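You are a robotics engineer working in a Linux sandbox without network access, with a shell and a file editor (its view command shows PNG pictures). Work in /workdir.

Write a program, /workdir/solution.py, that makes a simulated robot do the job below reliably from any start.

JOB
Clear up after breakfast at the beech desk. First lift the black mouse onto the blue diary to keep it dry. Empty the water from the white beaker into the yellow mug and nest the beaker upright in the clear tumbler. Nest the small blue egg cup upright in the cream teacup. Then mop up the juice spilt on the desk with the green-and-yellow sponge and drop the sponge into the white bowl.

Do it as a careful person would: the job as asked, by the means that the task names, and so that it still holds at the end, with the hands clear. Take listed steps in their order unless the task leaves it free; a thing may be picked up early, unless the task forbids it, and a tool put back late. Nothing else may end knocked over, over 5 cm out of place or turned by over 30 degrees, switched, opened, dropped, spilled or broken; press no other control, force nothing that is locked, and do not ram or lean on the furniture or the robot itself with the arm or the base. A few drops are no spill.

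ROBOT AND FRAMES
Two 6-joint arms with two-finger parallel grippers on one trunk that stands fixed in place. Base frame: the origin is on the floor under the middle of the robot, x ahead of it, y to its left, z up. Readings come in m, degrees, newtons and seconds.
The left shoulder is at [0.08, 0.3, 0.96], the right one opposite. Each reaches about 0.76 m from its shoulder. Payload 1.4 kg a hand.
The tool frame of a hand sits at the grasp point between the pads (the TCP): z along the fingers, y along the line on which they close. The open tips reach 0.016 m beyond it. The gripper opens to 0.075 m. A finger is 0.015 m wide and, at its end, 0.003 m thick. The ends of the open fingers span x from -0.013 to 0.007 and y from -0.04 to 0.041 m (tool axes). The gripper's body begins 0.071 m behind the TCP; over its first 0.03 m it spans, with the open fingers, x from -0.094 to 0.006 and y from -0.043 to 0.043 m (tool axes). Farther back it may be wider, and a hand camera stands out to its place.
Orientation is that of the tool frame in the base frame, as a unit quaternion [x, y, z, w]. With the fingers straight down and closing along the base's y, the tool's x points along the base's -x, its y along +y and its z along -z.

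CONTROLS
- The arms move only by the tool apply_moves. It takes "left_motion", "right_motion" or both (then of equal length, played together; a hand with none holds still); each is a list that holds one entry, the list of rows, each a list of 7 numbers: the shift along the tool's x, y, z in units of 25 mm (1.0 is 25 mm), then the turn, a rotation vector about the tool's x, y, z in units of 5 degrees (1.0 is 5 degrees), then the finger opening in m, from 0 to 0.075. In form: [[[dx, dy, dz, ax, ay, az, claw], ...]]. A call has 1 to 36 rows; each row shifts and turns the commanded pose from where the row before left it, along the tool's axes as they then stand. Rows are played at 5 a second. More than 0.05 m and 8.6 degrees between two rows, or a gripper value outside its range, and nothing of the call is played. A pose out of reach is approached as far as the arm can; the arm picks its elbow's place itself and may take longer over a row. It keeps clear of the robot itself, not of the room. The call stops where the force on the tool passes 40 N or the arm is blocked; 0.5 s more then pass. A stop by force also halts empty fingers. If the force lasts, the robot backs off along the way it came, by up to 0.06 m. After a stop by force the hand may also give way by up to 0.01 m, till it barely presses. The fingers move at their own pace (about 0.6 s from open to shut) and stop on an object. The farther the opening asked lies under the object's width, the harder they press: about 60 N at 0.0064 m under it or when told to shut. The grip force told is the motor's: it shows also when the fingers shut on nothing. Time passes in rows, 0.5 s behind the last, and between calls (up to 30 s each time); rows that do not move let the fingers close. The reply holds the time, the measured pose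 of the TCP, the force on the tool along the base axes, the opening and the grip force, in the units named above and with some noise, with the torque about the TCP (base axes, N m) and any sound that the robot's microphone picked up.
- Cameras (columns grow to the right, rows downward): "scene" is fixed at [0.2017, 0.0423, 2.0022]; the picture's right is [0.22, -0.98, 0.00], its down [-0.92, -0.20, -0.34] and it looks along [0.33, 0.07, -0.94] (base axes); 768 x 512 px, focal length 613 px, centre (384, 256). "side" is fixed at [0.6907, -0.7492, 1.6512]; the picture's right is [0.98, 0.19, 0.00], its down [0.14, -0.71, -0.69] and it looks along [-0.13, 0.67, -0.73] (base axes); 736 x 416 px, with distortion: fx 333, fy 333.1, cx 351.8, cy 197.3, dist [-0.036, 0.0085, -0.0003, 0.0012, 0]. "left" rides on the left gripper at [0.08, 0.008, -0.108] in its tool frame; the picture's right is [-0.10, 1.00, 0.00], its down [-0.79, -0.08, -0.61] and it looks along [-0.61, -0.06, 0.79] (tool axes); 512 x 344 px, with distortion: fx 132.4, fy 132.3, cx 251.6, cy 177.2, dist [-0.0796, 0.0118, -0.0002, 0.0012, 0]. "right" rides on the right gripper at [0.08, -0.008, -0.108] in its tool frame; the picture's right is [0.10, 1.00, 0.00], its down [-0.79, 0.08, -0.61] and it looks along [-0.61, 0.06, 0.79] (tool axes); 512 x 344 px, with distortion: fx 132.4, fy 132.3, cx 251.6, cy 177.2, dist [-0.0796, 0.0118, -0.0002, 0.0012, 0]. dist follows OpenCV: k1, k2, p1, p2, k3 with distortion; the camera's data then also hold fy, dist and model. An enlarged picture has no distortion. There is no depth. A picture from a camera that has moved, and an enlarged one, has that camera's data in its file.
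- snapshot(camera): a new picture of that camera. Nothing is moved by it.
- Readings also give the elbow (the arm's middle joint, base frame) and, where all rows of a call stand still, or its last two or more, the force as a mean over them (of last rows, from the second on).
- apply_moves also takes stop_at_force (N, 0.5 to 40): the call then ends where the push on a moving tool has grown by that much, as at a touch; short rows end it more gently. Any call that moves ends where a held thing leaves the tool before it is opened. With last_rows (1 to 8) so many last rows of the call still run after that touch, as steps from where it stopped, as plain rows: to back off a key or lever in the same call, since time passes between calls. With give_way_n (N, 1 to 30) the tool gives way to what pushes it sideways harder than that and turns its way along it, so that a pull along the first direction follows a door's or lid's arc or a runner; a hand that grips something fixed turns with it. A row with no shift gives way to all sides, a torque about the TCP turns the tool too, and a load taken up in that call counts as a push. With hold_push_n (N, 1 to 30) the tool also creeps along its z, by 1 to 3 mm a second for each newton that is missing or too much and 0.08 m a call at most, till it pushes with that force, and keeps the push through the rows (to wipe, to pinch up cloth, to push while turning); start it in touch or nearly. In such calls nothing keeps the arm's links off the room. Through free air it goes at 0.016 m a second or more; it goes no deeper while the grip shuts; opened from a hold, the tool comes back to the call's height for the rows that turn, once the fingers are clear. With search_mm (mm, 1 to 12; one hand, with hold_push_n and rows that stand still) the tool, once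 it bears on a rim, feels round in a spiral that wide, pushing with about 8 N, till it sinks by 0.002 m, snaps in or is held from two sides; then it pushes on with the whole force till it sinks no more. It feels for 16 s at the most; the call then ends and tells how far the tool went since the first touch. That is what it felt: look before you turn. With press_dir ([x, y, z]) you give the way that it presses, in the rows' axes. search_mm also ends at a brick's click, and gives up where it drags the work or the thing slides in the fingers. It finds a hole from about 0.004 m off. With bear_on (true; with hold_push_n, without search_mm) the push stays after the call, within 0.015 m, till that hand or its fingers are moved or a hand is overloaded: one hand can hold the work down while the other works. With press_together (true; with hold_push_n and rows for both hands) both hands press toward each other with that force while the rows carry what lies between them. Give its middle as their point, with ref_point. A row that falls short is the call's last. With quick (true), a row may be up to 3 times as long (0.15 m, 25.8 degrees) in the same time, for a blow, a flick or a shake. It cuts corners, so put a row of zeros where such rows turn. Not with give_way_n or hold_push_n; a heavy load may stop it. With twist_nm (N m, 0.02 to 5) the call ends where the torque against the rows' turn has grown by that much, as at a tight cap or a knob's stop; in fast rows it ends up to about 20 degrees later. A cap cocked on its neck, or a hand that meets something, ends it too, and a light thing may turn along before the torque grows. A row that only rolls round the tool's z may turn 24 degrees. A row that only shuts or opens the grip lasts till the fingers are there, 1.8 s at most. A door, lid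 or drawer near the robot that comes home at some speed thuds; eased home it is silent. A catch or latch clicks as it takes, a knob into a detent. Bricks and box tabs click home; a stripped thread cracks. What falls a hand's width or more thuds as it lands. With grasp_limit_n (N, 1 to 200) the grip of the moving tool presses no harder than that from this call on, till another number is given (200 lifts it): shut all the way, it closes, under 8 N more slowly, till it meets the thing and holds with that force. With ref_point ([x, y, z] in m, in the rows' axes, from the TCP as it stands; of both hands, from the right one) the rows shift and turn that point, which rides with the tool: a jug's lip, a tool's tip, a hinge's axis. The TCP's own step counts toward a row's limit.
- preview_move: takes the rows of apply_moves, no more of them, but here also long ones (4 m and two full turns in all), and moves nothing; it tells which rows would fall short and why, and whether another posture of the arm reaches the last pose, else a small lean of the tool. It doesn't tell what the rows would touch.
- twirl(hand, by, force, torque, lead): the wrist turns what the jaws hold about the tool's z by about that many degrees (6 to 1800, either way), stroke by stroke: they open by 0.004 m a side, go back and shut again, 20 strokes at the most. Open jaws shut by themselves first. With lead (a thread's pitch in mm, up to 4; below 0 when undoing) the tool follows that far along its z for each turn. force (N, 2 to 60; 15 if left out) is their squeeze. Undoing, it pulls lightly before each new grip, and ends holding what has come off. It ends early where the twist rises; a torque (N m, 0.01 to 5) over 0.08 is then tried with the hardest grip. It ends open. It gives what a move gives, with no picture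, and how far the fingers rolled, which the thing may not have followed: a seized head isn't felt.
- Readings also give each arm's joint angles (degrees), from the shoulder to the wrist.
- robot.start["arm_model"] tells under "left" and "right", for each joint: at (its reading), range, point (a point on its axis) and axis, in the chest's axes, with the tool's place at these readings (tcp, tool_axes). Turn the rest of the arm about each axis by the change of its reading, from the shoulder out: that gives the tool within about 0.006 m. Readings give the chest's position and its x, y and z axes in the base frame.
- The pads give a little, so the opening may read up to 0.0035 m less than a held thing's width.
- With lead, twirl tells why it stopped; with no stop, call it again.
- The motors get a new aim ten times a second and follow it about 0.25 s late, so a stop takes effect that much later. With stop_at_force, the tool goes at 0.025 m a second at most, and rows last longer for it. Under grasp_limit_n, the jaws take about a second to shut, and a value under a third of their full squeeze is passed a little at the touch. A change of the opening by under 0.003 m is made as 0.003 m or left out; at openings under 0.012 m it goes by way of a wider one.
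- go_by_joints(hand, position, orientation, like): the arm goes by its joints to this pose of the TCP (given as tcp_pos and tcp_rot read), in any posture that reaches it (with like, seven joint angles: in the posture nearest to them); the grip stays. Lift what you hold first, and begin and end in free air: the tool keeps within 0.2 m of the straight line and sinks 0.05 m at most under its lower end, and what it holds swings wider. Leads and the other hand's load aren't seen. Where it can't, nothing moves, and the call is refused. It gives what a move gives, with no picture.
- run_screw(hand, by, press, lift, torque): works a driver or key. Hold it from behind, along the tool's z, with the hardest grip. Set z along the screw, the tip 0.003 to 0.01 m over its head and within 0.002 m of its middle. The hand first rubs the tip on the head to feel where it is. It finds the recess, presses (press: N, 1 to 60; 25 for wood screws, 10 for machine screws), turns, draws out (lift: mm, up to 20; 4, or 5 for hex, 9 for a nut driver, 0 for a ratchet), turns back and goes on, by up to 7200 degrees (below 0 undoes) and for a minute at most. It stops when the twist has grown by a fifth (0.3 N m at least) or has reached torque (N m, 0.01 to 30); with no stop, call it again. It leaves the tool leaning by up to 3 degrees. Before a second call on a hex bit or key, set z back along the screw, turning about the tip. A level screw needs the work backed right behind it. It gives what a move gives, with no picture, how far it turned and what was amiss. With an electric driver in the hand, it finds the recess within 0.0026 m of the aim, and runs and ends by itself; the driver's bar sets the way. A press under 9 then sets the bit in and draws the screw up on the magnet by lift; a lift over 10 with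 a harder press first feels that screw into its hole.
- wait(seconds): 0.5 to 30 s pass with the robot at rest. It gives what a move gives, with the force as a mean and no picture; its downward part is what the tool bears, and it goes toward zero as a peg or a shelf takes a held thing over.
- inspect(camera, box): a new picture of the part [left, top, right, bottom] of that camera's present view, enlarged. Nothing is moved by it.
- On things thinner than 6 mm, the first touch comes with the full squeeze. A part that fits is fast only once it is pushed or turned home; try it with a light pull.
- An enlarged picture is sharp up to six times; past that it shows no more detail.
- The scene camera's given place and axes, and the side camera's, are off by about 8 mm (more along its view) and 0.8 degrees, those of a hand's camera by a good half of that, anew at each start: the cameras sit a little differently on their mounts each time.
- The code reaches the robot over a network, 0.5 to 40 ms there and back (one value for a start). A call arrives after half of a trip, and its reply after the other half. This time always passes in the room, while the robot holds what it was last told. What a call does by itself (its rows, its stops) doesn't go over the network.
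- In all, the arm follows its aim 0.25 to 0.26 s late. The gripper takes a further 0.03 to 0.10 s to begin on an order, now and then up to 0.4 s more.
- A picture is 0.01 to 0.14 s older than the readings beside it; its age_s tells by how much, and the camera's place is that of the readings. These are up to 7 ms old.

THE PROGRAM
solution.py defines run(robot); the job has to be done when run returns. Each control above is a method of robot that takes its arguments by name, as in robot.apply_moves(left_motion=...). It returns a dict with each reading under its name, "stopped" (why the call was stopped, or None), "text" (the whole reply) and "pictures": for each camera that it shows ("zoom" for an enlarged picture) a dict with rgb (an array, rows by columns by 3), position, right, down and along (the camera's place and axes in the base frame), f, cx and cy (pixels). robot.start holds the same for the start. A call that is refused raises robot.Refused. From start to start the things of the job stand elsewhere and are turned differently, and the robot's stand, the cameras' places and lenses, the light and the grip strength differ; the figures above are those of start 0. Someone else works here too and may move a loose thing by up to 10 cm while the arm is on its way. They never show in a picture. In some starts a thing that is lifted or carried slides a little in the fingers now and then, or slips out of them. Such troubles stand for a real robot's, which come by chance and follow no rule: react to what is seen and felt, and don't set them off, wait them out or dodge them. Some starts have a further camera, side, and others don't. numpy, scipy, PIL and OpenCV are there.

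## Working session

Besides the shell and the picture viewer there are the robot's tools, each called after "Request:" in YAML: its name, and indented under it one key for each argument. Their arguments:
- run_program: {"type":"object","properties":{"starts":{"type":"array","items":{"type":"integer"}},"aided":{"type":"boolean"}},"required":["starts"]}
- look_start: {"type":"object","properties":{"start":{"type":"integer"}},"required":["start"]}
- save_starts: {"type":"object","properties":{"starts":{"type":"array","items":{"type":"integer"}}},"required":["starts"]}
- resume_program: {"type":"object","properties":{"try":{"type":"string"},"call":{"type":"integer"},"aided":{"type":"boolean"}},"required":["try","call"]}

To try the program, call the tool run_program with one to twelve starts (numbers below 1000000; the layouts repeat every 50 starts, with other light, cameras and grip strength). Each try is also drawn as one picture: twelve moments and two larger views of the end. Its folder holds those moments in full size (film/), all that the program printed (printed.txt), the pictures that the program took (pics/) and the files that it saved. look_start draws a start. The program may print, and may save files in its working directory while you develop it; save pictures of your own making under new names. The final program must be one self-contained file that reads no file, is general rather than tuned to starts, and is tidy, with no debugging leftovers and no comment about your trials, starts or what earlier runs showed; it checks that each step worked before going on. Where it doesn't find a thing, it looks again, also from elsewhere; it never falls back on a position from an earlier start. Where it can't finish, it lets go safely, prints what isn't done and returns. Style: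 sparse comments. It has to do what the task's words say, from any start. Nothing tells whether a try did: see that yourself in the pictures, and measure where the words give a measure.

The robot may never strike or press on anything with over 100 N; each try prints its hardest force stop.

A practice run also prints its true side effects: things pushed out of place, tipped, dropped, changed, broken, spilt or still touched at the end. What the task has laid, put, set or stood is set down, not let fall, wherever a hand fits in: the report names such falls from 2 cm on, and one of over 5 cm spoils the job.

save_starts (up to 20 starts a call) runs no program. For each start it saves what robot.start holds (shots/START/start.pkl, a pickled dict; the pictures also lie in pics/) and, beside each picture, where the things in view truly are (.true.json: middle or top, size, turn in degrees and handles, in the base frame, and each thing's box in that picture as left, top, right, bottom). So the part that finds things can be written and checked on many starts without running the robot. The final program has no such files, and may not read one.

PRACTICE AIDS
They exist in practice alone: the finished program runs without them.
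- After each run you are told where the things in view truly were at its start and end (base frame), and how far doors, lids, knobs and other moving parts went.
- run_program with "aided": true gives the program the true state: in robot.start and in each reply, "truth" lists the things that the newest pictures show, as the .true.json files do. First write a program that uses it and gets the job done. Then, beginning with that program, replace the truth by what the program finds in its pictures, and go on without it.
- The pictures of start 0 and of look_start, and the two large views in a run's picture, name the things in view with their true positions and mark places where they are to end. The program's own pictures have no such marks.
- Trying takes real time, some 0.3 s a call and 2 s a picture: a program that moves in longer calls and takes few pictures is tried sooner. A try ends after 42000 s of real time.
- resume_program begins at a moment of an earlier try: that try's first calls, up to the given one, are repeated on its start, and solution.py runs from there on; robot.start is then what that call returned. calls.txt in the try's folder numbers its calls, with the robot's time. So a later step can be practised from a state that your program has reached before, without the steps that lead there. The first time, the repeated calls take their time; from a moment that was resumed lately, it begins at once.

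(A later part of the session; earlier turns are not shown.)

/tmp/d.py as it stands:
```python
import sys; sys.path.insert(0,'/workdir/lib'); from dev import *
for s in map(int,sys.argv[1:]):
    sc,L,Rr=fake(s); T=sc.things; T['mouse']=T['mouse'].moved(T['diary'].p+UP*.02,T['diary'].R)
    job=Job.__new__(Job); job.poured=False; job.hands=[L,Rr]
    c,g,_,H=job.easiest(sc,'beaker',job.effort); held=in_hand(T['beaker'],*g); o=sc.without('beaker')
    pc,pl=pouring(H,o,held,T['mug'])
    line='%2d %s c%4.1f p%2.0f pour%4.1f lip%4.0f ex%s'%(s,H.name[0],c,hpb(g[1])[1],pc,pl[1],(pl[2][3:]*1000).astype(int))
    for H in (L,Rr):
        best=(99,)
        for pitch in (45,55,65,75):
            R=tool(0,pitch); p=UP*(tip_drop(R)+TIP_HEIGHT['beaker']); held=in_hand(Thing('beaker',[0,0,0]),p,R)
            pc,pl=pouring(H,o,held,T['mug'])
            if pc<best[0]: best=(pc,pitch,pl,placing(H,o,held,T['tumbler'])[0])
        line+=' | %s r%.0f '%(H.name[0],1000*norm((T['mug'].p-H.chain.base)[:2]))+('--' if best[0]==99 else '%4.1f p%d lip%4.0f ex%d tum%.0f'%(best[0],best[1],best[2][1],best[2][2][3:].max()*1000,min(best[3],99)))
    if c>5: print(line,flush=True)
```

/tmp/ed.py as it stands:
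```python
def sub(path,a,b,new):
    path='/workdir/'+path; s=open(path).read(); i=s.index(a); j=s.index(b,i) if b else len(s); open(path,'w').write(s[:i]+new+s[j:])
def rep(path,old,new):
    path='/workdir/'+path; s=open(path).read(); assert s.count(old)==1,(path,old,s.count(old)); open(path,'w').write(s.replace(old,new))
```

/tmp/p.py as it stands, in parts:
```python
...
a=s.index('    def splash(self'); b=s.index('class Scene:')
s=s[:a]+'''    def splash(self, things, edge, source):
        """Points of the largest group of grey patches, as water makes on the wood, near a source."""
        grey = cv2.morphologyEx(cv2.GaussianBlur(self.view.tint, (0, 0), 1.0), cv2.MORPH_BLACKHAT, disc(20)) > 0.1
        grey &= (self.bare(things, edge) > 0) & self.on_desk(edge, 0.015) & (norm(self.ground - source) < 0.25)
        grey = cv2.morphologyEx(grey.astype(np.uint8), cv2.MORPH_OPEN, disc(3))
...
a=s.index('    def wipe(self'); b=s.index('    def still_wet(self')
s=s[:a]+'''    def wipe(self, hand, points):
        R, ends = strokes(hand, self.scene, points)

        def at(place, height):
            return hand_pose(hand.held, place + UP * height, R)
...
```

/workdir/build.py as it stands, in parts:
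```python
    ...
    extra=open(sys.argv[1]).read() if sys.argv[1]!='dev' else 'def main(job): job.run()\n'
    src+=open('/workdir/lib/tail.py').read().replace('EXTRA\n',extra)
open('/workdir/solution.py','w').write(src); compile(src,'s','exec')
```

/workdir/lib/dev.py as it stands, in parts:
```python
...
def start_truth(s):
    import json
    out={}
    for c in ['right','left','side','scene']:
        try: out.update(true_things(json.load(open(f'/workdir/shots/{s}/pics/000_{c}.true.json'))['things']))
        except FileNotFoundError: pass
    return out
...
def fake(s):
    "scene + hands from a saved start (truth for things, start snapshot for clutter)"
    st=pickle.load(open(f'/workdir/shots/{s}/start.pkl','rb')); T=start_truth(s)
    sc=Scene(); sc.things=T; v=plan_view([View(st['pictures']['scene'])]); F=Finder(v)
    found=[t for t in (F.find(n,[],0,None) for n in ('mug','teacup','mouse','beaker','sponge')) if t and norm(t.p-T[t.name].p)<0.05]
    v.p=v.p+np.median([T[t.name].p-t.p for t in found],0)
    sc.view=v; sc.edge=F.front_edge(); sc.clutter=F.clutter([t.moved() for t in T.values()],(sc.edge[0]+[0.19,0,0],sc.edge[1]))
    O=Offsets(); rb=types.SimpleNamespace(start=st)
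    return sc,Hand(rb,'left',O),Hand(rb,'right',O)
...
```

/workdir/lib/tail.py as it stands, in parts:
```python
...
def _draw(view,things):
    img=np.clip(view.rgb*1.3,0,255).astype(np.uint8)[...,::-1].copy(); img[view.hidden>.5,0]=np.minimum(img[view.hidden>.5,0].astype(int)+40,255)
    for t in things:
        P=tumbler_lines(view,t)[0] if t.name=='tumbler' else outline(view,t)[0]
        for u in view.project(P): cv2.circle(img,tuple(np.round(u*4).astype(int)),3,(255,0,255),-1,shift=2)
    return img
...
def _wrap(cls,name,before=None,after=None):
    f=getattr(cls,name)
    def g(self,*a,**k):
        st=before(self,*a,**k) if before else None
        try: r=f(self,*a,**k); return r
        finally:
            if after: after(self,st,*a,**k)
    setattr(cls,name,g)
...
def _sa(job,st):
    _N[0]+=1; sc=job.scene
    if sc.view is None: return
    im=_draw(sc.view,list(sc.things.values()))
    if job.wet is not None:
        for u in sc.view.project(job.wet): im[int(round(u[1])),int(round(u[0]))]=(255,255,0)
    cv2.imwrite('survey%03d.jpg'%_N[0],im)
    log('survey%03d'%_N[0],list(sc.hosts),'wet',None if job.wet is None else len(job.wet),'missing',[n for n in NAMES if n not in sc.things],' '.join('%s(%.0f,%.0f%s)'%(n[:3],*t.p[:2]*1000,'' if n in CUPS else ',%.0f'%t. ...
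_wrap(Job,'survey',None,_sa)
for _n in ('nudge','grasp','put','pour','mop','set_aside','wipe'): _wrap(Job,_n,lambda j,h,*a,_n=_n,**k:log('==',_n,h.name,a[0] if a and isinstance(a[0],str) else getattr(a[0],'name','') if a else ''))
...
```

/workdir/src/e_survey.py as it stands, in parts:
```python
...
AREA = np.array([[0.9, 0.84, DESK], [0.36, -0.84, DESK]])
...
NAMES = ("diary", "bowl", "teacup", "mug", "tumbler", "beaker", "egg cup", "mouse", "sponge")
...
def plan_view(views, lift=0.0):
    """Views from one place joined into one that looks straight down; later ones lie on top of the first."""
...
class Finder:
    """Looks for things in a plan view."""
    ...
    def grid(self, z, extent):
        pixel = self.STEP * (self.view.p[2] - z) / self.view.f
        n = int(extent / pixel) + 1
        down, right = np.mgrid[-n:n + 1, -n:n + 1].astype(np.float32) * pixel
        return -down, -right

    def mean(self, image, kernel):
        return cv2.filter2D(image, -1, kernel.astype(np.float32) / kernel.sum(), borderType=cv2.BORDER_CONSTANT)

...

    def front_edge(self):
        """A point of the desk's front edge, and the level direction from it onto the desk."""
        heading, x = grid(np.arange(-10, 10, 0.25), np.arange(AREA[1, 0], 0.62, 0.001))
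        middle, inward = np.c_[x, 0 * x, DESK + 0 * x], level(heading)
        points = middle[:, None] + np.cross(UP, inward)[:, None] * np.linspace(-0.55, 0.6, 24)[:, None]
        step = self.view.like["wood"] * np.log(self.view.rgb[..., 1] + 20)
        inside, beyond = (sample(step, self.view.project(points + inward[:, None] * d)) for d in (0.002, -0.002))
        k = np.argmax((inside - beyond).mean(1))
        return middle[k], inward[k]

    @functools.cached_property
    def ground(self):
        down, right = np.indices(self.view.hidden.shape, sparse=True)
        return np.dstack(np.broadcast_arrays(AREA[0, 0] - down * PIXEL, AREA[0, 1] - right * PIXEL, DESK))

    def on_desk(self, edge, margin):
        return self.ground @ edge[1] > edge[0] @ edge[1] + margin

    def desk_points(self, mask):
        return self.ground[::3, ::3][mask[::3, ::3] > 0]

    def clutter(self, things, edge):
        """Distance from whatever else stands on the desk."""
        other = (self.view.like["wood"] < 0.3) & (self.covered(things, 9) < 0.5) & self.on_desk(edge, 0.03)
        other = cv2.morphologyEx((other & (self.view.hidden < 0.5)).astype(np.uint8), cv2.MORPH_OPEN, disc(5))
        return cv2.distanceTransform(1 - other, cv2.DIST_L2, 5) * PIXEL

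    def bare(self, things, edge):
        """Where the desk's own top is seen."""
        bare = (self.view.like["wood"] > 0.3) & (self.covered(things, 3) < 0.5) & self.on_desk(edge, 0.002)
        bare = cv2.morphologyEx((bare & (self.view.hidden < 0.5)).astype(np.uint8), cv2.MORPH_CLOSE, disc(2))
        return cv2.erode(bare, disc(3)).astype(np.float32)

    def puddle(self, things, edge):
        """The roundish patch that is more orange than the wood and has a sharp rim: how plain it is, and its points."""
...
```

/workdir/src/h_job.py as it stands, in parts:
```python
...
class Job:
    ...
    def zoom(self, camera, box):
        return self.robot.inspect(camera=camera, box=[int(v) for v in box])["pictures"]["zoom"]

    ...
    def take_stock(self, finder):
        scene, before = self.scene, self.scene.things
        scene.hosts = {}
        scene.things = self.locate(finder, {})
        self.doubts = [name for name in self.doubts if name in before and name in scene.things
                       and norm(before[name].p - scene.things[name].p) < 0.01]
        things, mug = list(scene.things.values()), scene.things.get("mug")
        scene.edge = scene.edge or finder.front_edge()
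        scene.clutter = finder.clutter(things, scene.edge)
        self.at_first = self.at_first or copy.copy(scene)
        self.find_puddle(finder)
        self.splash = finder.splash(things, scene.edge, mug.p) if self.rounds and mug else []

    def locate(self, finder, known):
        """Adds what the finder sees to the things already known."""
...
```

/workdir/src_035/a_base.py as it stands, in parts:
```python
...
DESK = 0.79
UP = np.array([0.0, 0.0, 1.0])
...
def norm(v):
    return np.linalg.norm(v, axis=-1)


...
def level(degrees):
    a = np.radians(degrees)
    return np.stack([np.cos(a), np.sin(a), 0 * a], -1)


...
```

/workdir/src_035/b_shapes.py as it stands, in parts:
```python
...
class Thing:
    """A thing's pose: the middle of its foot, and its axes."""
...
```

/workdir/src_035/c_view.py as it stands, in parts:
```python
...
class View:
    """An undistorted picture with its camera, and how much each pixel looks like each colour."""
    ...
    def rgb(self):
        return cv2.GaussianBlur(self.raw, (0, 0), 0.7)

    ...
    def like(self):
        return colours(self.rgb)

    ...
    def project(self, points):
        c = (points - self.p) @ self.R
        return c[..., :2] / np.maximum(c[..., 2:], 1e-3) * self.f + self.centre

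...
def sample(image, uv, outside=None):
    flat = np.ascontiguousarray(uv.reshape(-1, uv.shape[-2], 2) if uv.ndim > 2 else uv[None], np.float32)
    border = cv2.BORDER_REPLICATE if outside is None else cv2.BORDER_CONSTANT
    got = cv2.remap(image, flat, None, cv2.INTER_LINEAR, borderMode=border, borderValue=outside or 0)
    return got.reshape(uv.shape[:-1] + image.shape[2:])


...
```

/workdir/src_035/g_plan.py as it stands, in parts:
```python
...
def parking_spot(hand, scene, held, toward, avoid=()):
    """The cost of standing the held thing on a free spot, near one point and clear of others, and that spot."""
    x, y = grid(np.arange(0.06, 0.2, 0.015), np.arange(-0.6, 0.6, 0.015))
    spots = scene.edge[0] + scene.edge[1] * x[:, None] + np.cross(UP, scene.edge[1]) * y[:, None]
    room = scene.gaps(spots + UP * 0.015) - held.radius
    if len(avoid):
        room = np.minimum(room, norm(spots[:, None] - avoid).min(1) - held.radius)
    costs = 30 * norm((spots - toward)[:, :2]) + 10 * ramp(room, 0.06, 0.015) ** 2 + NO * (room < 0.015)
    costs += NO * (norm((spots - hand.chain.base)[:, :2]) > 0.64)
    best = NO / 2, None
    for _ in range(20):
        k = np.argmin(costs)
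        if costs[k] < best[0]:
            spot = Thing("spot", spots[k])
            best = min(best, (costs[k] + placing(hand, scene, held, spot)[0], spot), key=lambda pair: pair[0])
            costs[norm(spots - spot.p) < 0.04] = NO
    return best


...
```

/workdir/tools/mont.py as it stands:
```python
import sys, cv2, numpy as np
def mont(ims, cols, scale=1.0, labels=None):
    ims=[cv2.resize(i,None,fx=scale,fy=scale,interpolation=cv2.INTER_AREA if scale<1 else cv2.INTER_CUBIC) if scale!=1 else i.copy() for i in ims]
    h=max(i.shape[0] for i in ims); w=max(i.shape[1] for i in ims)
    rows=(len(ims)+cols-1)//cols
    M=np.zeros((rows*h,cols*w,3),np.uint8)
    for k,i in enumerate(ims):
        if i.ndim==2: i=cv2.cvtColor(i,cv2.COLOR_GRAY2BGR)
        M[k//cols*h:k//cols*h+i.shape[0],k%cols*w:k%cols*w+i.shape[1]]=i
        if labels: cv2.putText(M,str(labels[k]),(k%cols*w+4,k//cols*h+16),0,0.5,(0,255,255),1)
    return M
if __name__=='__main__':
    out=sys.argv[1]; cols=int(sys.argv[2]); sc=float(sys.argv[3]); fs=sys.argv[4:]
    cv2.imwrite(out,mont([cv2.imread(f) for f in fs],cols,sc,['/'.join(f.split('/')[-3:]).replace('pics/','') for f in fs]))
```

```bash
cd /workdir; cat > tools/pudall.py <<'EOF'
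import sys,time
sys.path.insert(0,'/workdir/lib')
import dev
from dev import *
cands=[]; _rp=dev.round_patch
def rp(rim,w):
    p,s=_rp(rim,w); cands.append((s,p.mean(0),len(p))); return p,s
dev.round_patch=rp
def load(f):
    pic,hid,T,edge=pickle.load(open(f,'rb')); v=View(pic); v.hidden[hid]=1; things=[]
    for n,p,R,h in T: t=Thing(n,p,R); t.handle=h; things.append(t)
    return Finder(v),things,edge
if __name__=='__main__':
    out=[]
    for f in sorted(glob.glob(sys.argv[1]+'/*.pkl'),key=lambda f:(int(f.split('/')[-1][:-4])%50,f)):
        s=int(f.split('/')[-1][:-4]); F,T,e=load(f); cands.clear(); t0=time.time(); sc,P=F.puddle(T,e)
        c=P.mean(0) if P is not None else np.zeros(3); false=max([(a,b) for a,b,n in cands if norm(b-c)>.04]+[(0,c*0)],key=lambda p:p[0])
        out.append((sc-false[0],'%4d %.2f (%3.0f,%4.0f) n%3d false %.2f (%3.0f,%4.0f) things %d'%(s,sc,*c[:2]*1000,0 if P is None else len(P),false[0],*false[1][:2]*1000,len(T)),sc,false[0],s,c))
    for o in sorted(out,key=lambda o:o[0])[:14]: print(o[1])
    print('true',np.percentile([o[2] for o in out],[0,5,25,50]),'false',np.percentile([o[3] for o in out],[50,75,95,100]),'%.1fs'%(time.time()-t0))
    for k in range(50):
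        g=np.array([o[5] for o in out if o[4]%50==k])
        if len(g)>1 and norm(g-g.mean(0)).max()>.04: print('layout',k,'disagrees',[(o[4],o[5][:2]) for o in out if o[4]%50==k])
    print('y range',min(o[5][1] for o in out),max(o[5][1] for o in out))
EOF
export OMP_NUM_THREADS=1; timeout 570 python3 tools/pudall.py /tmp/firsts
```

```text
  86 0.67 (531, 232) n853 false 0.45 (495,-705) things 9
  31 0.78 (575, 311) n901 false 0.47 (728,-703) things 9
  47 0.78 (539, 371) n877 false 0.45 (507,-554) things 9
 133 0.79 (536, 315) n901 false 0.42 (500,-615) things 9
  36 0.67 (533, 272) n885 false 0.29 (490,-647) things 9
2035 0.79 (525, 375) n869 false 0.39 (645,-636) things 9
 134 0.80 (589, 331) n869 false 0.40 (643,-683) things 9
1032 0.81 (530, 370) n861 false 0.41 (737,-641) things 9
  71 0.73 (520, 320) n853 false 0.29 (492,-627) things 9
  92 0.89 (575, 321) n805 false 0.43 (586,-689) things 9
 174 0.82 (537, 378) n917 false 0.36 (545,-635) things 9
  23 0.85 (594, 384) n845 false 0.38 (566,-549) things 9
  24 0.81 (527, 348) n885 false 0.35 (752,-580) things 9
  34 0.84 (570, 317) n877 false 0.37 (561,-632) things 9
true [0.575 0.67  0.776 0.822] false [0.218 0.297 0.414 0.471] 0.1s
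y range 0.21257297719807633 0.3906108652881479
```

Request:
save_starts:
  starts: [3000,3001,3002,3003,3004,3005,3006,3007,3008,3009,3010,3011,3012,3013,3014,3015,3016,3017,3018,3019]

```text
shots/3000: start.pkl, pics/000_scene.true.json, pics/000_right.true.json, pics/000_left.true.json, pics/000_side.true.json
shots/3001: start.pkl, pics/000_scene.true.json, pics/000_right.true.json, pics/000_left.true.json, pics/000_side.true.json
shots/3002: start.pkl, pics/000_scene.true.json, pics/000_right.true.json, pics/000_left.true.json, pics/000_side.true.json
shots/3003: start.pkl, pics/000_scene.true.json, pics/000_right.true.json, pics/000_left.true.json, pics/000_side.true.json
shots/3004: start.pkl, pics/000_scene.true.json, pics/000_right.true.json, pics/000_left.true.json, pics/000_side.true.json
shots/3005: start.pkl, pics/000_scene.true.json, pics/000_right.true.json, pics/000_left.true.json, pics/000_side.true.json
shots/3006: start.pkl, pics/000_scene.true.json, pics/000_right.true.json, pics/000_left.true.json, pics/000_side.true.json
shots/3007: start.pkl, pics/000_scene.true.json, pics/000_right.true.json, pics/000_left.true.json, pics/000_side.true.json
shots/3008: start.pkl, pics/000_scene.true.json, pics/000_right.true.json, pics/000_left.true.json, pics/000_side.true.json
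shots/3009: start.pkl, pics/000_scene.true.json, pics/000_right.true.json, pics/000_left.true.json, pics/000_side.true.json
shots/3010: start.pkl, pics/000_scene.true.json, pics/000_right.true.json, pics/000_left.true.json, pics/000_side.true.json
shots/3011: start.pkl, pics/000_scene.true.json, pics/000_right.true.json, pics/000_left.true.json, pics/000_side.true.json
shots/3012: start.pkl, pics/000_scene.true.json, pics/000_right.true.json, pics/000_left.true.json, pics/000_side.true.json
shots/3013: start.pkl, pics/000_scene.true.json, pics/000_right.true.json, pics/000_left.true.json, pics/000_side.true.json
shots/3014: start.pkl, pics/000_scene.true.json, pics/000_right.true.json, pics/000_left.true.json, pics/000_side.true.json
shots/3015: start.pkl, pics/000_scene.true.json, pics/000_right.true.json, pics/000_left.true.json, pics/000_side.true.json
shots/3016: start.pkl, pics/000_scene.true.json, pics/000_right.true.json, pics/000_left.true.json, pics/000_side.true.json
shots/3017: start.pkl, pics/000_scene.true.json, pics/000_right.true.json, pics/000_left.true.json, pics/000_side.true.json
shots/3018: start.pkl, pics/000_scene.true.json, pics/000_right.true.json, pics/000_left.true.json, pics/000_side.true.json
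shots/3019: start.pkl, pics/000_scene.true.json, pics/000_right.true.json, pics/000_left.true.json, pics/000_side.true.json
```

```bash
cd /workdir; cat > /tmp/t.py <<'EOF'
import sys; sys.path.insert(0,'/workdir/tools')
from pudall import *
out=[]
for f in glob.glob('/tmp/firsts/*.pkl'):
    F,T,e=load(f); b=F.bare(T,e)>0; g=F.view.rgb[...,1]; x,y=F.ground[...,0],F.ground[...,1]; d=[t for t in T if t.name=='diary'][0]
    desk=b&(y>d.p[1]-.15)&(x<.76)&(y<.7); floor=b&(y<d.p[1]-.24)&(y>-.76)&(x<.76); m=np.median(g[b])
    row=np.log(g[170:380]+20).mean(0); k=np.argmax(row[1300:-14]-row[1304:-10])+1302
    out.append([np.percentile(g[desk],.2)/m,np.percentile(g[desk],2)/m,floor.sum()/100,np.percentile(g[floor],90)/m if floor.sum()>1000 else np.nan,.84-k/1000-d.p[1]])
o=np.array(out); print(np.nanpercentile(o,[0,5,25,50,75,95,100],axis=0)); print((o[:,2]>50).sum(),len(o))
EOF
export OMP_NUM_THREADS=1; python3 /tmp/t.py; ls shots/3000/pics; python3 -c "
import json; d=json.load(open('/workdir/shots/3000/pics/000_scene.true.json')); print([t['name'] for t in d['things']], d.keys())"
```

```text
[[  0.392   0.613   0.      0.459  -0.23 ]
 [  0.441   0.652   0.      0.471  -0.221]
 [  0.51    0.681   0.      0.554  -0.218]
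 [  0.56    0.705   3.125   0.607  -0.216]
 [  0.587   0.722  95.77    0.682  -0.215]
 [  0.635   0.769 316.153   0.763  -0.189]
 [  0.677   0.792 419.97    0.869  -0.158]]
29 92
000_left.json
000_left.png
000_left.true.json
000_right.json
000_right.png
000_right.true.json
000_scene.json
000_scene.png
000_scene.true.json
000_side.json
000_side.png
000_side.true.json
['computer mouse', 'diary', 'tape water cup', 'mug', 'tumbler', 'egg cup', 'teacup', 'sponge', 'cereal bowl', 'audio lead', 'keyboard minus key', 'keyboard plus key', 'keyboard key y'] dict_keys(['time_s', 'things'])
```

Request:
save_starts:
  starts: [3020,3021,3022,3023,3024,3025,3026,3027,3028,3029,3030,3031,3032,3033,3034,3035,3036,3037,3038,3039]

```text
shots/3020: start.pkl, pics/000_scene.true.json, pics/000_right.true.json, pics/000_left.true.json, pics/000_side.true.json
shots/3021: start.pkl, pics/000_scene.true.json, pics/000_right.true.json, pics/000_left.true.json, pics/000_side.true.json
shots/3022: start.pkl, pics/000_scene.true.json, pics/000_right.true.json, pics/000_left.true.json, pics/000_side.true.json
shots/3023: start.pkl, pics/000_scene.true.json, pics/000_right.true.json, pics/000_left.true.json, pics/000_side.true.json
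shots/3024: start.pkl, pics/000_scene.true.json, pics/000_right.true.json, pics/000_left.true.json, pics/000_side.true.json
shots/3025: start.pkl, pics/000_scene.true.json, pics/000_right.true.json, pics/000_left.true.json, pics/000_side.true.json
shots/3026: start.pkl, pics/000_scene.true.json, pics/000_right.true.json, pics/000_left.true.json, pics/000_side.true.json
shots/3027: start.pkl, pics/000_scene.true.json, pics/000_right.true.json, pics/000_left.true.json, pics/000_side.true.json
shots/3028: start.pkl, pics/000_scene.true.json, pics/000_right.true.json, pics/000_left.true.json, pics/000_side.true.json
shots/3029: start.pkl, pics/000_scene.true.json, pics/000_right.true.json, pics/000_left.true.json, pics/000_side.true.json
shots/3030: start.pkl, pics/000_scene.true.json, pics/000_right.true.json, pics/000_left.true.json, pics/000_side.true.json
shots/3031: start.pkl, pics/000_scene.true.json, pics/000_right.true.json, pics/000_left.true.json, pics/000_side.true.json
shots/3032: start.pkl, pics/000_scene.true.json, pics/000_right.true.json, pics/000_left.true.json, pics/000_side.true.json
shots/3033: start.pkl, pics/000_scene.true.json, pics/000_right.true.json, pics/000_left.true.json, pics/000_side.true.json
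shots/3034: start.pkl, pics/000_scene.true.json, pics/000_right.true.json, pics/000_left.true.json, pics/000_side.true.json
shots/3035: start.pkl, pics/000_scene.true.json, pics/000_right.true.json, pics/000_left.true.json, pics/000_side.true.json
shots/3036: start.pkl, pics/000_scene.true.json, pics/000_right.true.json, pics/000_left.true.json, pics/000_side.true.json
shots/3037: start.pkl, pics/000_scene.true.json, pics/000_right.true.json, pics/000_left.true.json, pics/000_side.true.json
shots/3038: start.pkl, pics/000_scene.true.json, pics/000_right.true.json, pics/000_left.true.json, pics/000_side.true.json
shots/3039: start.pkl, pics/000_scene.true.json, pics/000_right.true.json, pics/000_left.true.json, pics/000_side.true.json
```

```bash
cd /workdir; python3 - <<'EOF'
import sys; sys.path.insert(0,'/workdir/lib')
from ed import *
sub('src/e_survey.py','    def front_edge(self):','    @functools.cached_property\n    def ground','''    def wood_begins(self, points, way):
        """How much lighter and more wooden the picture gets across the points, in a level direction."""
        wood = self.view.like["wood"] * np.log(self.view.rgb[..., 1] + 20)
        inside, beyond = (sample(wood, self.view.project(points + way * d)) for d in (0.002, -0.002))
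        return inside - beyond

    def desk_edge(self):
        """The desk's front right corner, as far as it is in view, and the level direction onto the desk."""
        heading, x = grid(np.arange(-10, 10, 0.25), np.arange(AREA[1, 0], 0.62, 0.001))
        middle, inward, left = np.c_[x, 0 * x, DESK + 0 * x], level(heading), level(heading + 90)
        points = middle[:, None] + left[:, None] * np.linspace(-0.55, 0.6, 24)[:, None]
        k = np.argmax(self.wood_begins(points, inward[:, None]).mean(1))
        corners = middle[k] + left[k] * np.arange(AREA[1, 1], -0.4, 0.001)[:, None]
        points = corners[:, None] + inward[k] * np.linspace(0.01, 0.35, 24)[:, None]
        plain = np.percentile(self.wood_begins(points, left[k]), 35, axis=1)
        return corners[np.argmax(plain * (plain > 0.1))], inward[k]

''')
rep('src/e_survey.py','''    def desk_points(self, mask):''','''    def wooden(self, edge):
        left = np.cross(UP, edge[1])
        return (self.view.like["wood"] > 0.3) & (self.ground @ left > edge[0] @ left)

    def desk_points(self, mask):''')
rep('src/e_survey.py','other = (self.view.like["wood"] < 0.3) & (self','other = ~self.wooden(edge) & (self')
rep('src/e_survey.py','bare = (self.view.like["wood"] > 0.3) & (self','bare = self.wooden(edge) & (self')
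rep('src/h_job.py','finder.front_edge()','finder.desk_edge()')
rep('src/g_plan.py','np.arange(-0.6, 0.6, 0.015))\n    spots','np.arange(0.08, 1.35, 0.015))\n    spots')
EOF
grep -n "edge\[0\]" src/*.py; grep -rn "front_edge" lib tools exp/e*.py | cut -c1-60
cat > /tmp/t.py <<'EOF'
import sys; sys.path.insert(0,'/workdir/tools')
from pudall import *
out=[]
_p=np.percentile
for f in glob.glob('/tmp/firsts/*.pkl'):
    F,T,e=load(f); d=[t for t in T if t.name=='diary'][0]; keep=[]
    np.percentile=lambda *a,**k:(keep.append(_p(*a,**k)),keep[-1])[1]
    c,n=F.desk_edge(); np.percentile=_p; pl=keep[0]; k=np.argmax(pl); rest=pl.copy(); rest[max(k-8,0):k+9]=0
    out.append([int(f.split('/')[-1][:-4]),(c-d.p)@np.cross(UP,n),pl.max(),rest.max(),(c-e[0])@n])
o=np.array(out); print(np.percentile(o[:,1:],[0,2,5,25,50,75,95,98,100],axis=0)); print(o[np.argsort(o[:,2])[:6]])
EOF
export OMP_NUM_THREADS=1; python3 /tmp/t.py
```

```text
src/e_survey.py:225:        return self.ground @ edge[1] > edge[0] @ edge[1] + margin
src/e_survey.py:229:        return (self.view.like["wood"] > 0.3) & (self.ground @ left > edge[0] @ left)
src/e_survey.py:309:        return (p - self.edge[0]) @ self.edge[1] > 0 and self.clutter_gap(p) > 0.02
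src/e_survey.py:322:        return outside(points[..., 2] - DESK, (self.edge[0] - points) @ self.edge[1])
src/f_hand.py:285:                    cost += ramp((p + R @ held.p - scene.edge[0]) @ scene.edge[1], 0.035, -0.005).sum()
src/g_plan.py:155:    return np.minimum(scene.gaps(points, [thing.name]).min(1), (spots - scene.edge[0]) @ scene.edge[1] - 0.035)
src/g_plan.py:282:    spots = scene.edge[0] + scene.edge[1] * x[:, None] + np.cross(UP, scene.edge[1]) * y[:, None]
src/g_plan.py:356:        cost += 3 * ramp((places - scene.edge[0]) @ scene.edge[1], 0.03, 0) ** 2
lib/dev.py:43:    sc.view=v; sc.edge=F.front_edge(); sc.clut
tools/splashstat.py:11:        T0=J.locate(F0,{}); T1=J.loca
tools/relocate.py:18:        F=Finder(plan_view(views,lift))
tools/cache_surveys.py:14:        f=Finder(plan_view(views,l
tools/firsts.py:15:        pickle.dump((pic,v.hidden>.5,[(t.
[[-0.472  0.     0.    -0.001]
 [-0.463  0.     0.    -0.001]
 [-0.459  0.     0.    -0.   ]
 [-0.409  0.001  0.    -0.   ]
 [-0.328  0.068  0.004 -0.   ]
 [-0.214  2.195  0.035  0.   ]
 [-0.211  3.581  0.196  0.   ]
 [-0.205  3.869  0.32   0.   ]
 [-0.173  4.179  0.48   0.001]]
[[  33.      -0.398    0.       0.       0.   ]
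 [2048.      -0.443    0.       0.       0.   ]
 [ 128.      -0.385    0.       0.      -0.   ]
 [  38.      -0.413    0.       0.      -0.   ]
 [  63.      -0.422    0.       0.      -0.   ]
 [ 129.      -0.416    0.       0.      -0.   ]]
```

Request:
save_starts:
  starts: [3040,3041,3042,3043,3044,3045,3046,3047,3048,3049,3050,3051,3052,3053,3054,3055,3056,3057,3058,3059]

```text
shots/3040: start.pkl, pics/000_scene.true.json, pics/000_right.true.json, pics/000_left.true.json, pics/000_side.true.json
shots/3041: start.pkl, pics/000_scene.true.json, pics/000_right.true.json, pics/000_left.true.json, pics/000_side.true.json
shots/3042: start.pkl, pics/000_scene.true.json, pics/000_right.true.json, pics/000_left.true.json, pics/000_side.true.json
shots/3043: start.pkl, pics/000_scene.true.json, pics/000_right.true.json, pics/000_left.true.json, pics/000_side.true.json
shots/3044: start.pkl, pics/000_scene.true.json, pics/000_right.true.json, pics/000_left.true.json, pics/000_side.true.json
shots/3045: start.pkl, pics/000_scene.true.json, pics/000_right.true.json, pics/000_left.true.json, pics/000_side.true.json
shots/3046: start.pkl, pics/000_scene.true.json, pics/000_right.true.json, pics/000_left.true.json, pics/000_side.true.json
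shots/3047: start.pkl, pics/000_scene.true.json, pics/000_right.true.json, pics/000_left.true.json, pics/000_side.true.json
shots/3048: start.pkl, pics/000_scene.true.json, pics/000_right.true.json, pics/000_left.true.json, pics/000_side.true.json
shots/3049: start.pkl, pics/000_scene.true.json, pics/000_right.true.json, pics/000_left.true.json, pics/000_side.true.json
shots/3050: start.pkl, pics/000_scene.true.json, pics/000_right.true.json, pics/000_left.true.json, pics/000_side.true.json
shots/3051: start.pkl, pics/000_scene.true.json, pics/000_right.true.json, pics/000_left.true.json, pics/000_side.true.json
shots/3052: start.pkl, pics/000_scene.true.json, pics/000_right.true.json, pics/000_left.true.json, pics/000_side.true.json
shots/3053: start.pkl, pics/000_scene.true.json, pics/000_right.true.json, pics/000_left.true.json, pics/000_side.true.json
shots/3054: start.pkl, pics/000_scene.true.json, pics/000_right.true.json, pics/000_left.true.json, pics/000_side.true.json
shots/3055: start.pkl, pics/000_scene.true.json, pics/000_right.true.json, pics/000_left.true.json, pics/000_side.true.json
shots/3056: start.pkl, pics/000_scene.true.json, pics/000_right.true.json, pics/000_left.true.json, pics/000_side.true.json
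shots/3057: start.pkl, pics/000_scene.true.json, pics/000_right.true.json, pics/000_left.true.json, pics/000_side.true.json
shots/3058: start.pkl, pics/000_scene.true.json, pics/000_right.true.json, pics/000_left.true.json, pics/000_side.true.json
shots/3059: start.pkl, pics/000_scene.true.json, pics/000_right.true.json, pics/000_left.true.json, pics/000_side.true.json
```

```bash
cd /workdir; python3 - <<'EOF'
import sys; sys.path.insert(0,'/workdir/lib')
from ed import *
rep('src/e_survey.py','np.arange(AREA[1, 1], -0.4, 0.001)','np.arange(AREA[1, 1], -0.5, 0.001)')
rep('src/g_plan.py','''np.arange(0.08, 1.35, 0.015))
    spots = scene.edge[0] + scene.edge[1] * x[:, None] + np.cross(UP, scene.edge[1]) * y[:, None]
''','''np.arange(0.08, 1.5, 0.015))
    spots = scene.edge[0] + scene.edge[1] * x[:, None] + np.cross(UP, scene.edge[1]) * y[:, None]
    spots = spots[np.abs(spots[:, 1]) < 0.6]
''')
rep('tools/pudall.py','F,T,e=load(f); cands','F,T,e=load(f); e=F.desk_edge(); cands')
rep('lib/tail.py','''    if sc.view is None: return
    im=_draw(sc.view,list(sc.things.values()))
    if job.wet is not None:
        for u in sc.view.project(job.wet)''','''    if not _V: return
    im=_draw(_V[0],list(sc.things.values()))
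    if job.wet is not None:
        for u in _V[0].project(job.wet)''')
rep('lib/tail.py',"_wrap(Job,'survey',None,_sa)","_V=[]; _wrap(Job,'take_stock',lambda j,f:_V.__setitem__(slice(None),[f.view])); _wrap(Job,'survey',None,_sa)")
EOF
sed -i 's/front_edge/desk_edge/g' lib/dev.py tools/*.py
export OMP_NUM_THREADS=1; timeout 570 python3 tools/pudall.py /tmp/firsts
```

```text
  86 0.67 (531, 232) n853 false 0.45 (495,-705) things 9
  24 0.81 (527, 348) n885 false 0.45 (497,-579) things 9
  36 0.67 (533, 272) n885 false 0.29 (490,-647) things 9
 133 0.79 (536, 315) n901 false 0.38 (502,-608) things 9
  71 0.73 (520, 320) n853 false 0.29 (492,-627) things 9
  23 0.85 (594, 384) n845 false 0.37 (565,-545) things 9
  47 0.78 (539, 371) n877 false 0.30 (762,-554) things 9
  26 0.80 (521, 324) n885 false 0.30 (559,-590) things 9
   6 0.81 (515, 274) n853 false 0.31 (556, 138) things 9
  70 0.84 (534, 266) n805 false 0.34 (774,-193) things 9
 130 0.77 (544, 321) n829 false 0.26 (499,-620) things 9
 139 0.77 (577, 260) n885 false 0.26 (544, 451) things 9
  59 0.85 (543, 213) n845 false 0.34 (846,-250) things 9
1042 0.86 (576, 309) n777 false 0.35 (545,-635) things 9
true [0.575 0.67  0.774 0.822] false [0.    0.263 0.358 0.452] 0.2s
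y range 0.21257297719807633 0.3906108652881479
```

Request:
save_starts:
  starts: [3060,3061,3062,3063,3064,3065,3066,3067,3068,3069,3070,3071,3072,3073,3074,3075,3076,3077,3078,3079]

```text
shots/3060: start.pkl, pics/000_scene.true.json, pics/000_right.true.json, pics/000_left.true.json, pics/000_side.true.json
shots/3061: start.pkl, pics/000_scene.true.json, pics/000_right.true.json, pics/000_left.true.json, pics/000_side.true.json
shots/3062: start.pkl, pics/000_scene.true.json, pics/000_right.true.json, pics/000_left.true.json, pics/000_side.true.json
shots/3063: start.pkl, pics/000_scene.true.json, pics/000_right.true.json, pics/000_left.true.json, pics/000_side.true.json
shots/3064: start.pkl, pics/000_scene.true.json, pics/000_right.true.json, pics/000_left.true.json, pics/000_side.true.json
shots/3065: start.pkl, pics/000_scene.true.json, pics/000_right.true.json, pics/000_left.true.json, pics/000_side.true.json
shots/3066: start.pkl, pics/000_scene.true.json, pics/000_right.true.json, pics/000_left.true.json, pics/000_side.true.json
shots/3067: start.pkl, pics/000_scene.true.json, pics/000_right.true.json, pics/000_left.true.json, pics/000_side.true.json
shots/3068: start.pkl, pics/000_scene.true.json, pics/000_right.true.json, pics/000_left.true.json, pics/000_side.true.json
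shots/3069: start.pkl, pics/000_scene.true.json, pics/000_right.true.json, pics/000_left.true.json, pics/000_side.true.json
shots/3070: start.pkl, pics/000_scene.true.json, pics/000_right.true.json, pics/000_left.true.json, pics/000_side.true.json
shots/3071: start.pkl, pics/000_scene.true.json, pics/000_right.true.json, pics/000_left.true.json, pics/000_side.true.json
shots/3072: start.pkl, pics/000_scene.true.json, pics/000_right.true.json, pics/000_left.true.json, pics/000_side.true.json
shots/3073: start.pkl, pics/000_scene.true.json, pics/000_right.true.json, pics/000_left.true.json, pics/000_side.true.json
shots/3074: start.pkl, pics/000_scene.true.json, pics/000_right.true.json, pics/000_left.true.json, pics/000_side.true.json
shots/3075: start.pkl, pics/000_scene.true.json, pics/000_right.true.json, pics/000_left.true.json, pics/000_side.true.json
shots/3076: start.pkl, pics/000_scene.true.json, pics/000_right.true.json, pics/000_left.true.json, pics/000_side.true.json
shots/3077: start.pkl, pics/000_scene.true.json, pics/000_right.true.json, pics/000_left.true.json, pics/000_side.true.json
shots/3078: start.pkl, pics/000_scene.true.json, pics/000_right.true.json, pics/000_left.true.json, pics/000_side.true.json
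shots/3079: start.pkl, pics/000_scene.true.json, pics/000_right.true.json, pics/000_left.true.json, pics/000_side.true.json
```

Request:
save_starts:
  starts: [3080,3081,3082,3083,3084,3085,3086,3087,3088,3089,3090,3091,3092,3093,3094,3095,3096,3097,3098,3099]

```text
shots/3080: start.pkl, pics/000_scene.true.json, pics/000_right.true.json, pics/000_left.true.json, pics/000_side.true.json
shots/3081: start.pkl, pics/000_scene.true.json, pics/000_right.true.json, pics/000_left.true.json, pics/000_side.true.json
shots/3082: start.pkl, pics/000_scene.true.json, pics/000_right.true.json, pics/000_left.true.json, pics/000_side.true.json
shots/3083: start.pkl, pics/000_scene.true.json, pics/000_right.true.json, pics/000_left.true.json, pics/000_side.true.json
shots/3084: start.pkl, pics/000_scene.true.json, pics/000_right.true.json, pics/000_left.true.json, pics/000_side.true.json
shots/3085: start.pkl, pics/000_scene.true.json, pics/000_right.true.json, pics/000_left.true.json, pics/000_side.true.json
shots/3086: start.pkl, pics/000_scene.true.json, pics/000_right.true.json, pics/000_left.true.json, pics/000_side.true.json
shots/3087: start.pkl, pics/000_scene.true.json, pics/000_right.true.json, pics/000_left.true.json, pics/000_side.true.json
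shots/3088: start.pkl, pics/000_scene.true.json, pics/000_right.true.json, pics/000_left.true.json, pics/000_side.true.json
shots/3089: start.pkl, pics/000_scene.true.json, pics/000_right.true.json, pics/000_left.true.json, pics/000_side.true.json
shots/3090: start.pkl, pics/000_scene.true.json, pics/000_right.true.json, pics/000_left.true.json, pics/000_side.true.json
shots/3091: start.pkl, pics/000_scene.true.json, pics/000_right.true.json, pics/000_left.true.json, pics/000_side.true.json
shots/3092: start.pkl, pics/000_scene.true.json, pics/000_right.true.json, pics/000_left.true.json, pics/000_side.true.json
shots/3093: start.pkl, pics/000_scene.true.json, pics/000_right.true.json, pics/000_left.true.json, pics/000_side.true.json
shots/3094: start.pkl, pics/000_scene.true.json, pics/000_right.true.json, pics/000_left.true.json, pics/000_side.true.json
shots/3095: start.pkl, pics/000_scene.true.json, pics/000_right.true.json, pics/000_left.true.json, pics/000_side.true.json
shots/3096: start.pkl, pics/000_scene.true.json, pics/000_right.true.json, pics/000_left.true.json, pics/000_side.true.json
shots/3097: start.pkl, pics/000_scene.true.json, pics/000_right.true.json, pics/000_left.true.json, pics/000_side.true.json
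shots/3098: start.pkl, pics/000_scene.true.json, pics/000_right.true.json, pics/000_left.true.json, pics/000_side.true.json
shots/3099: start.pkl, pics/000_scene.true.json, pics/000_right.true.json, pics/000_left.true.json, pics/000_side.true.json
```

```bash
cd /workdir; cat > tools/lowres.py <<'EOF'
import sys
sys.path.insert(0,'/workdir/tools')
from pudall import *
os=__import__('os'); os.makedirs('/tmp/low',exist_ok=True)
known={}
for f in glob.glob('/tmp/firsts/*.pkl'): known.setdefault(int(f.split('/')[-1][:-4])%50,f)
for s in range(int(sys.argv[1]),int(sys.argv[2])):
    st=pickle.load(open(f'shots/{s}/start.pkl','rb')); T=start_truth(s); J=Job(types.SimpleNamespace(start=st))
    F=Finder(plan_view([View(st['pictures']['scene'])])); G=J.locate(F,{}); e=F.desk_edge()
    off=np.median([G[n].p-T[n].p for n in G if n in T],0); bad=[]
    for n in NAMES:
        if n not in T: bad.append((n,'?',None)); continue
        if n not in G: bad.append((n,'missing',T[n].p+off))
        elif norm(G[n].p-T[n].p-off)>.02: bad.append((n,'wrong%.0f'%(1000*norm(G[n].p-T[n].p-off)),T[n].p+off))
    sc,P=F.puddle(list(G.values()),e)
    if s%50 in known:
        F0,T0,e0=load(known[s%50]); c=F0.puddle(T0,e0)[1].mean(0)-np.median([t.p-T[t.name].p for t in T0 if t.name in T],0)+off
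        if P is None or norm(P.mean(0)-c)>.02 or sc<.55: bad.append(('puddle','%.2f%s'%(sc,'' if P is not None and norm(P.mean(0)-c)<.02 else 'X'),c))
    for n,w,p in bad:
        if p is None: continue
        u=F.view.project(p+UP*.03*(n!='puddle')).astype(int); img=np.clip(F.view.raw*1.25,0,255).astype(np.uint8)[...,::-1]
        img=cv2.copyMakeBorder(img,300,300,300,300,0)[u[1]+200:u[1]+400,u[0]+200:u[0]+400].copy(); img=cv2.resize(img,(150,150),interpolation=cv2.INTER_AREA)
        cv2.putText(img,'%d %s'%(s%1000,w),(2,12),0,.45,(0,255,255),1); cv2.putText(img,n,(2,144),0,.45,(0,255,255),1); cv2.imwrite('/tmp/low/%s_%d.png'%(n.replace(' ',''),s),img)
    print(s,'edge%.0f'%((e[0]-off-T['mug'].p*0)[0]*1000),[(n,w) for n,w,_ in bad],flush=True)
EOF
export OMP_NUM_THREADS=1; (timeout 570 python3 tools/lowres.py 3000 3050 >/tmp/s1.txt 2>&1 & timeout 570 python3 tools/lowres.py 3050 3100 >/tmp/s2.txt 2>&1; wait); cat /tmp/s1.txt /tmp/s2.txt | wc -l; cat /tmp/s1.txt /tmp/s2.txt | awk '{print $2}' | sort | uniq -c | tr '\n' ' '; ls /tmp/low | wc -l; ls /tmp/low | cut -d_ -f1 | uniq -c
python3 - <<'EOF'
import cv2,glob,numpy as np
ims=[cv2.imread(f) for f in sorted(glob.glob('/tmp/low/*.png'))][:132]; ims+=[ims[0]*0]*(-len(ims)%12)
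cv2.imwrite('view/a.png',np.vstack([np.hstack(ims[i:i+12]) for i in range(0,len(ims),12)]))
EOF
```

```text
100
      1 edge445       1 edge446       1 edge447       1 edge450       2 edge451       1 edge452       5 edge453       5 edge454       2 edge455       1 edge456       6 edge457       5 edge458       7 edge459       6 edge460       7 edge461       1 edge462       3 edge463       2 edge464       2 edge465       3 edge466       1 edge467       4 edge468       1 edge471       1 edge473       1 edge474       2 edge482       1 edge495       2 edge498       1 edge499       3 edge503       1 edge504       2 edge506       3 edge507       2 edge508       2 edge510       1 edge511       1 edge512       1 edge513       1 edge514       1 edge515       4 edge520       1 edge521       1 edge523 118
      6 diary
     32 eggcup
      1 mug
     77 puddle
      1 teacup
      1 tumbler
```

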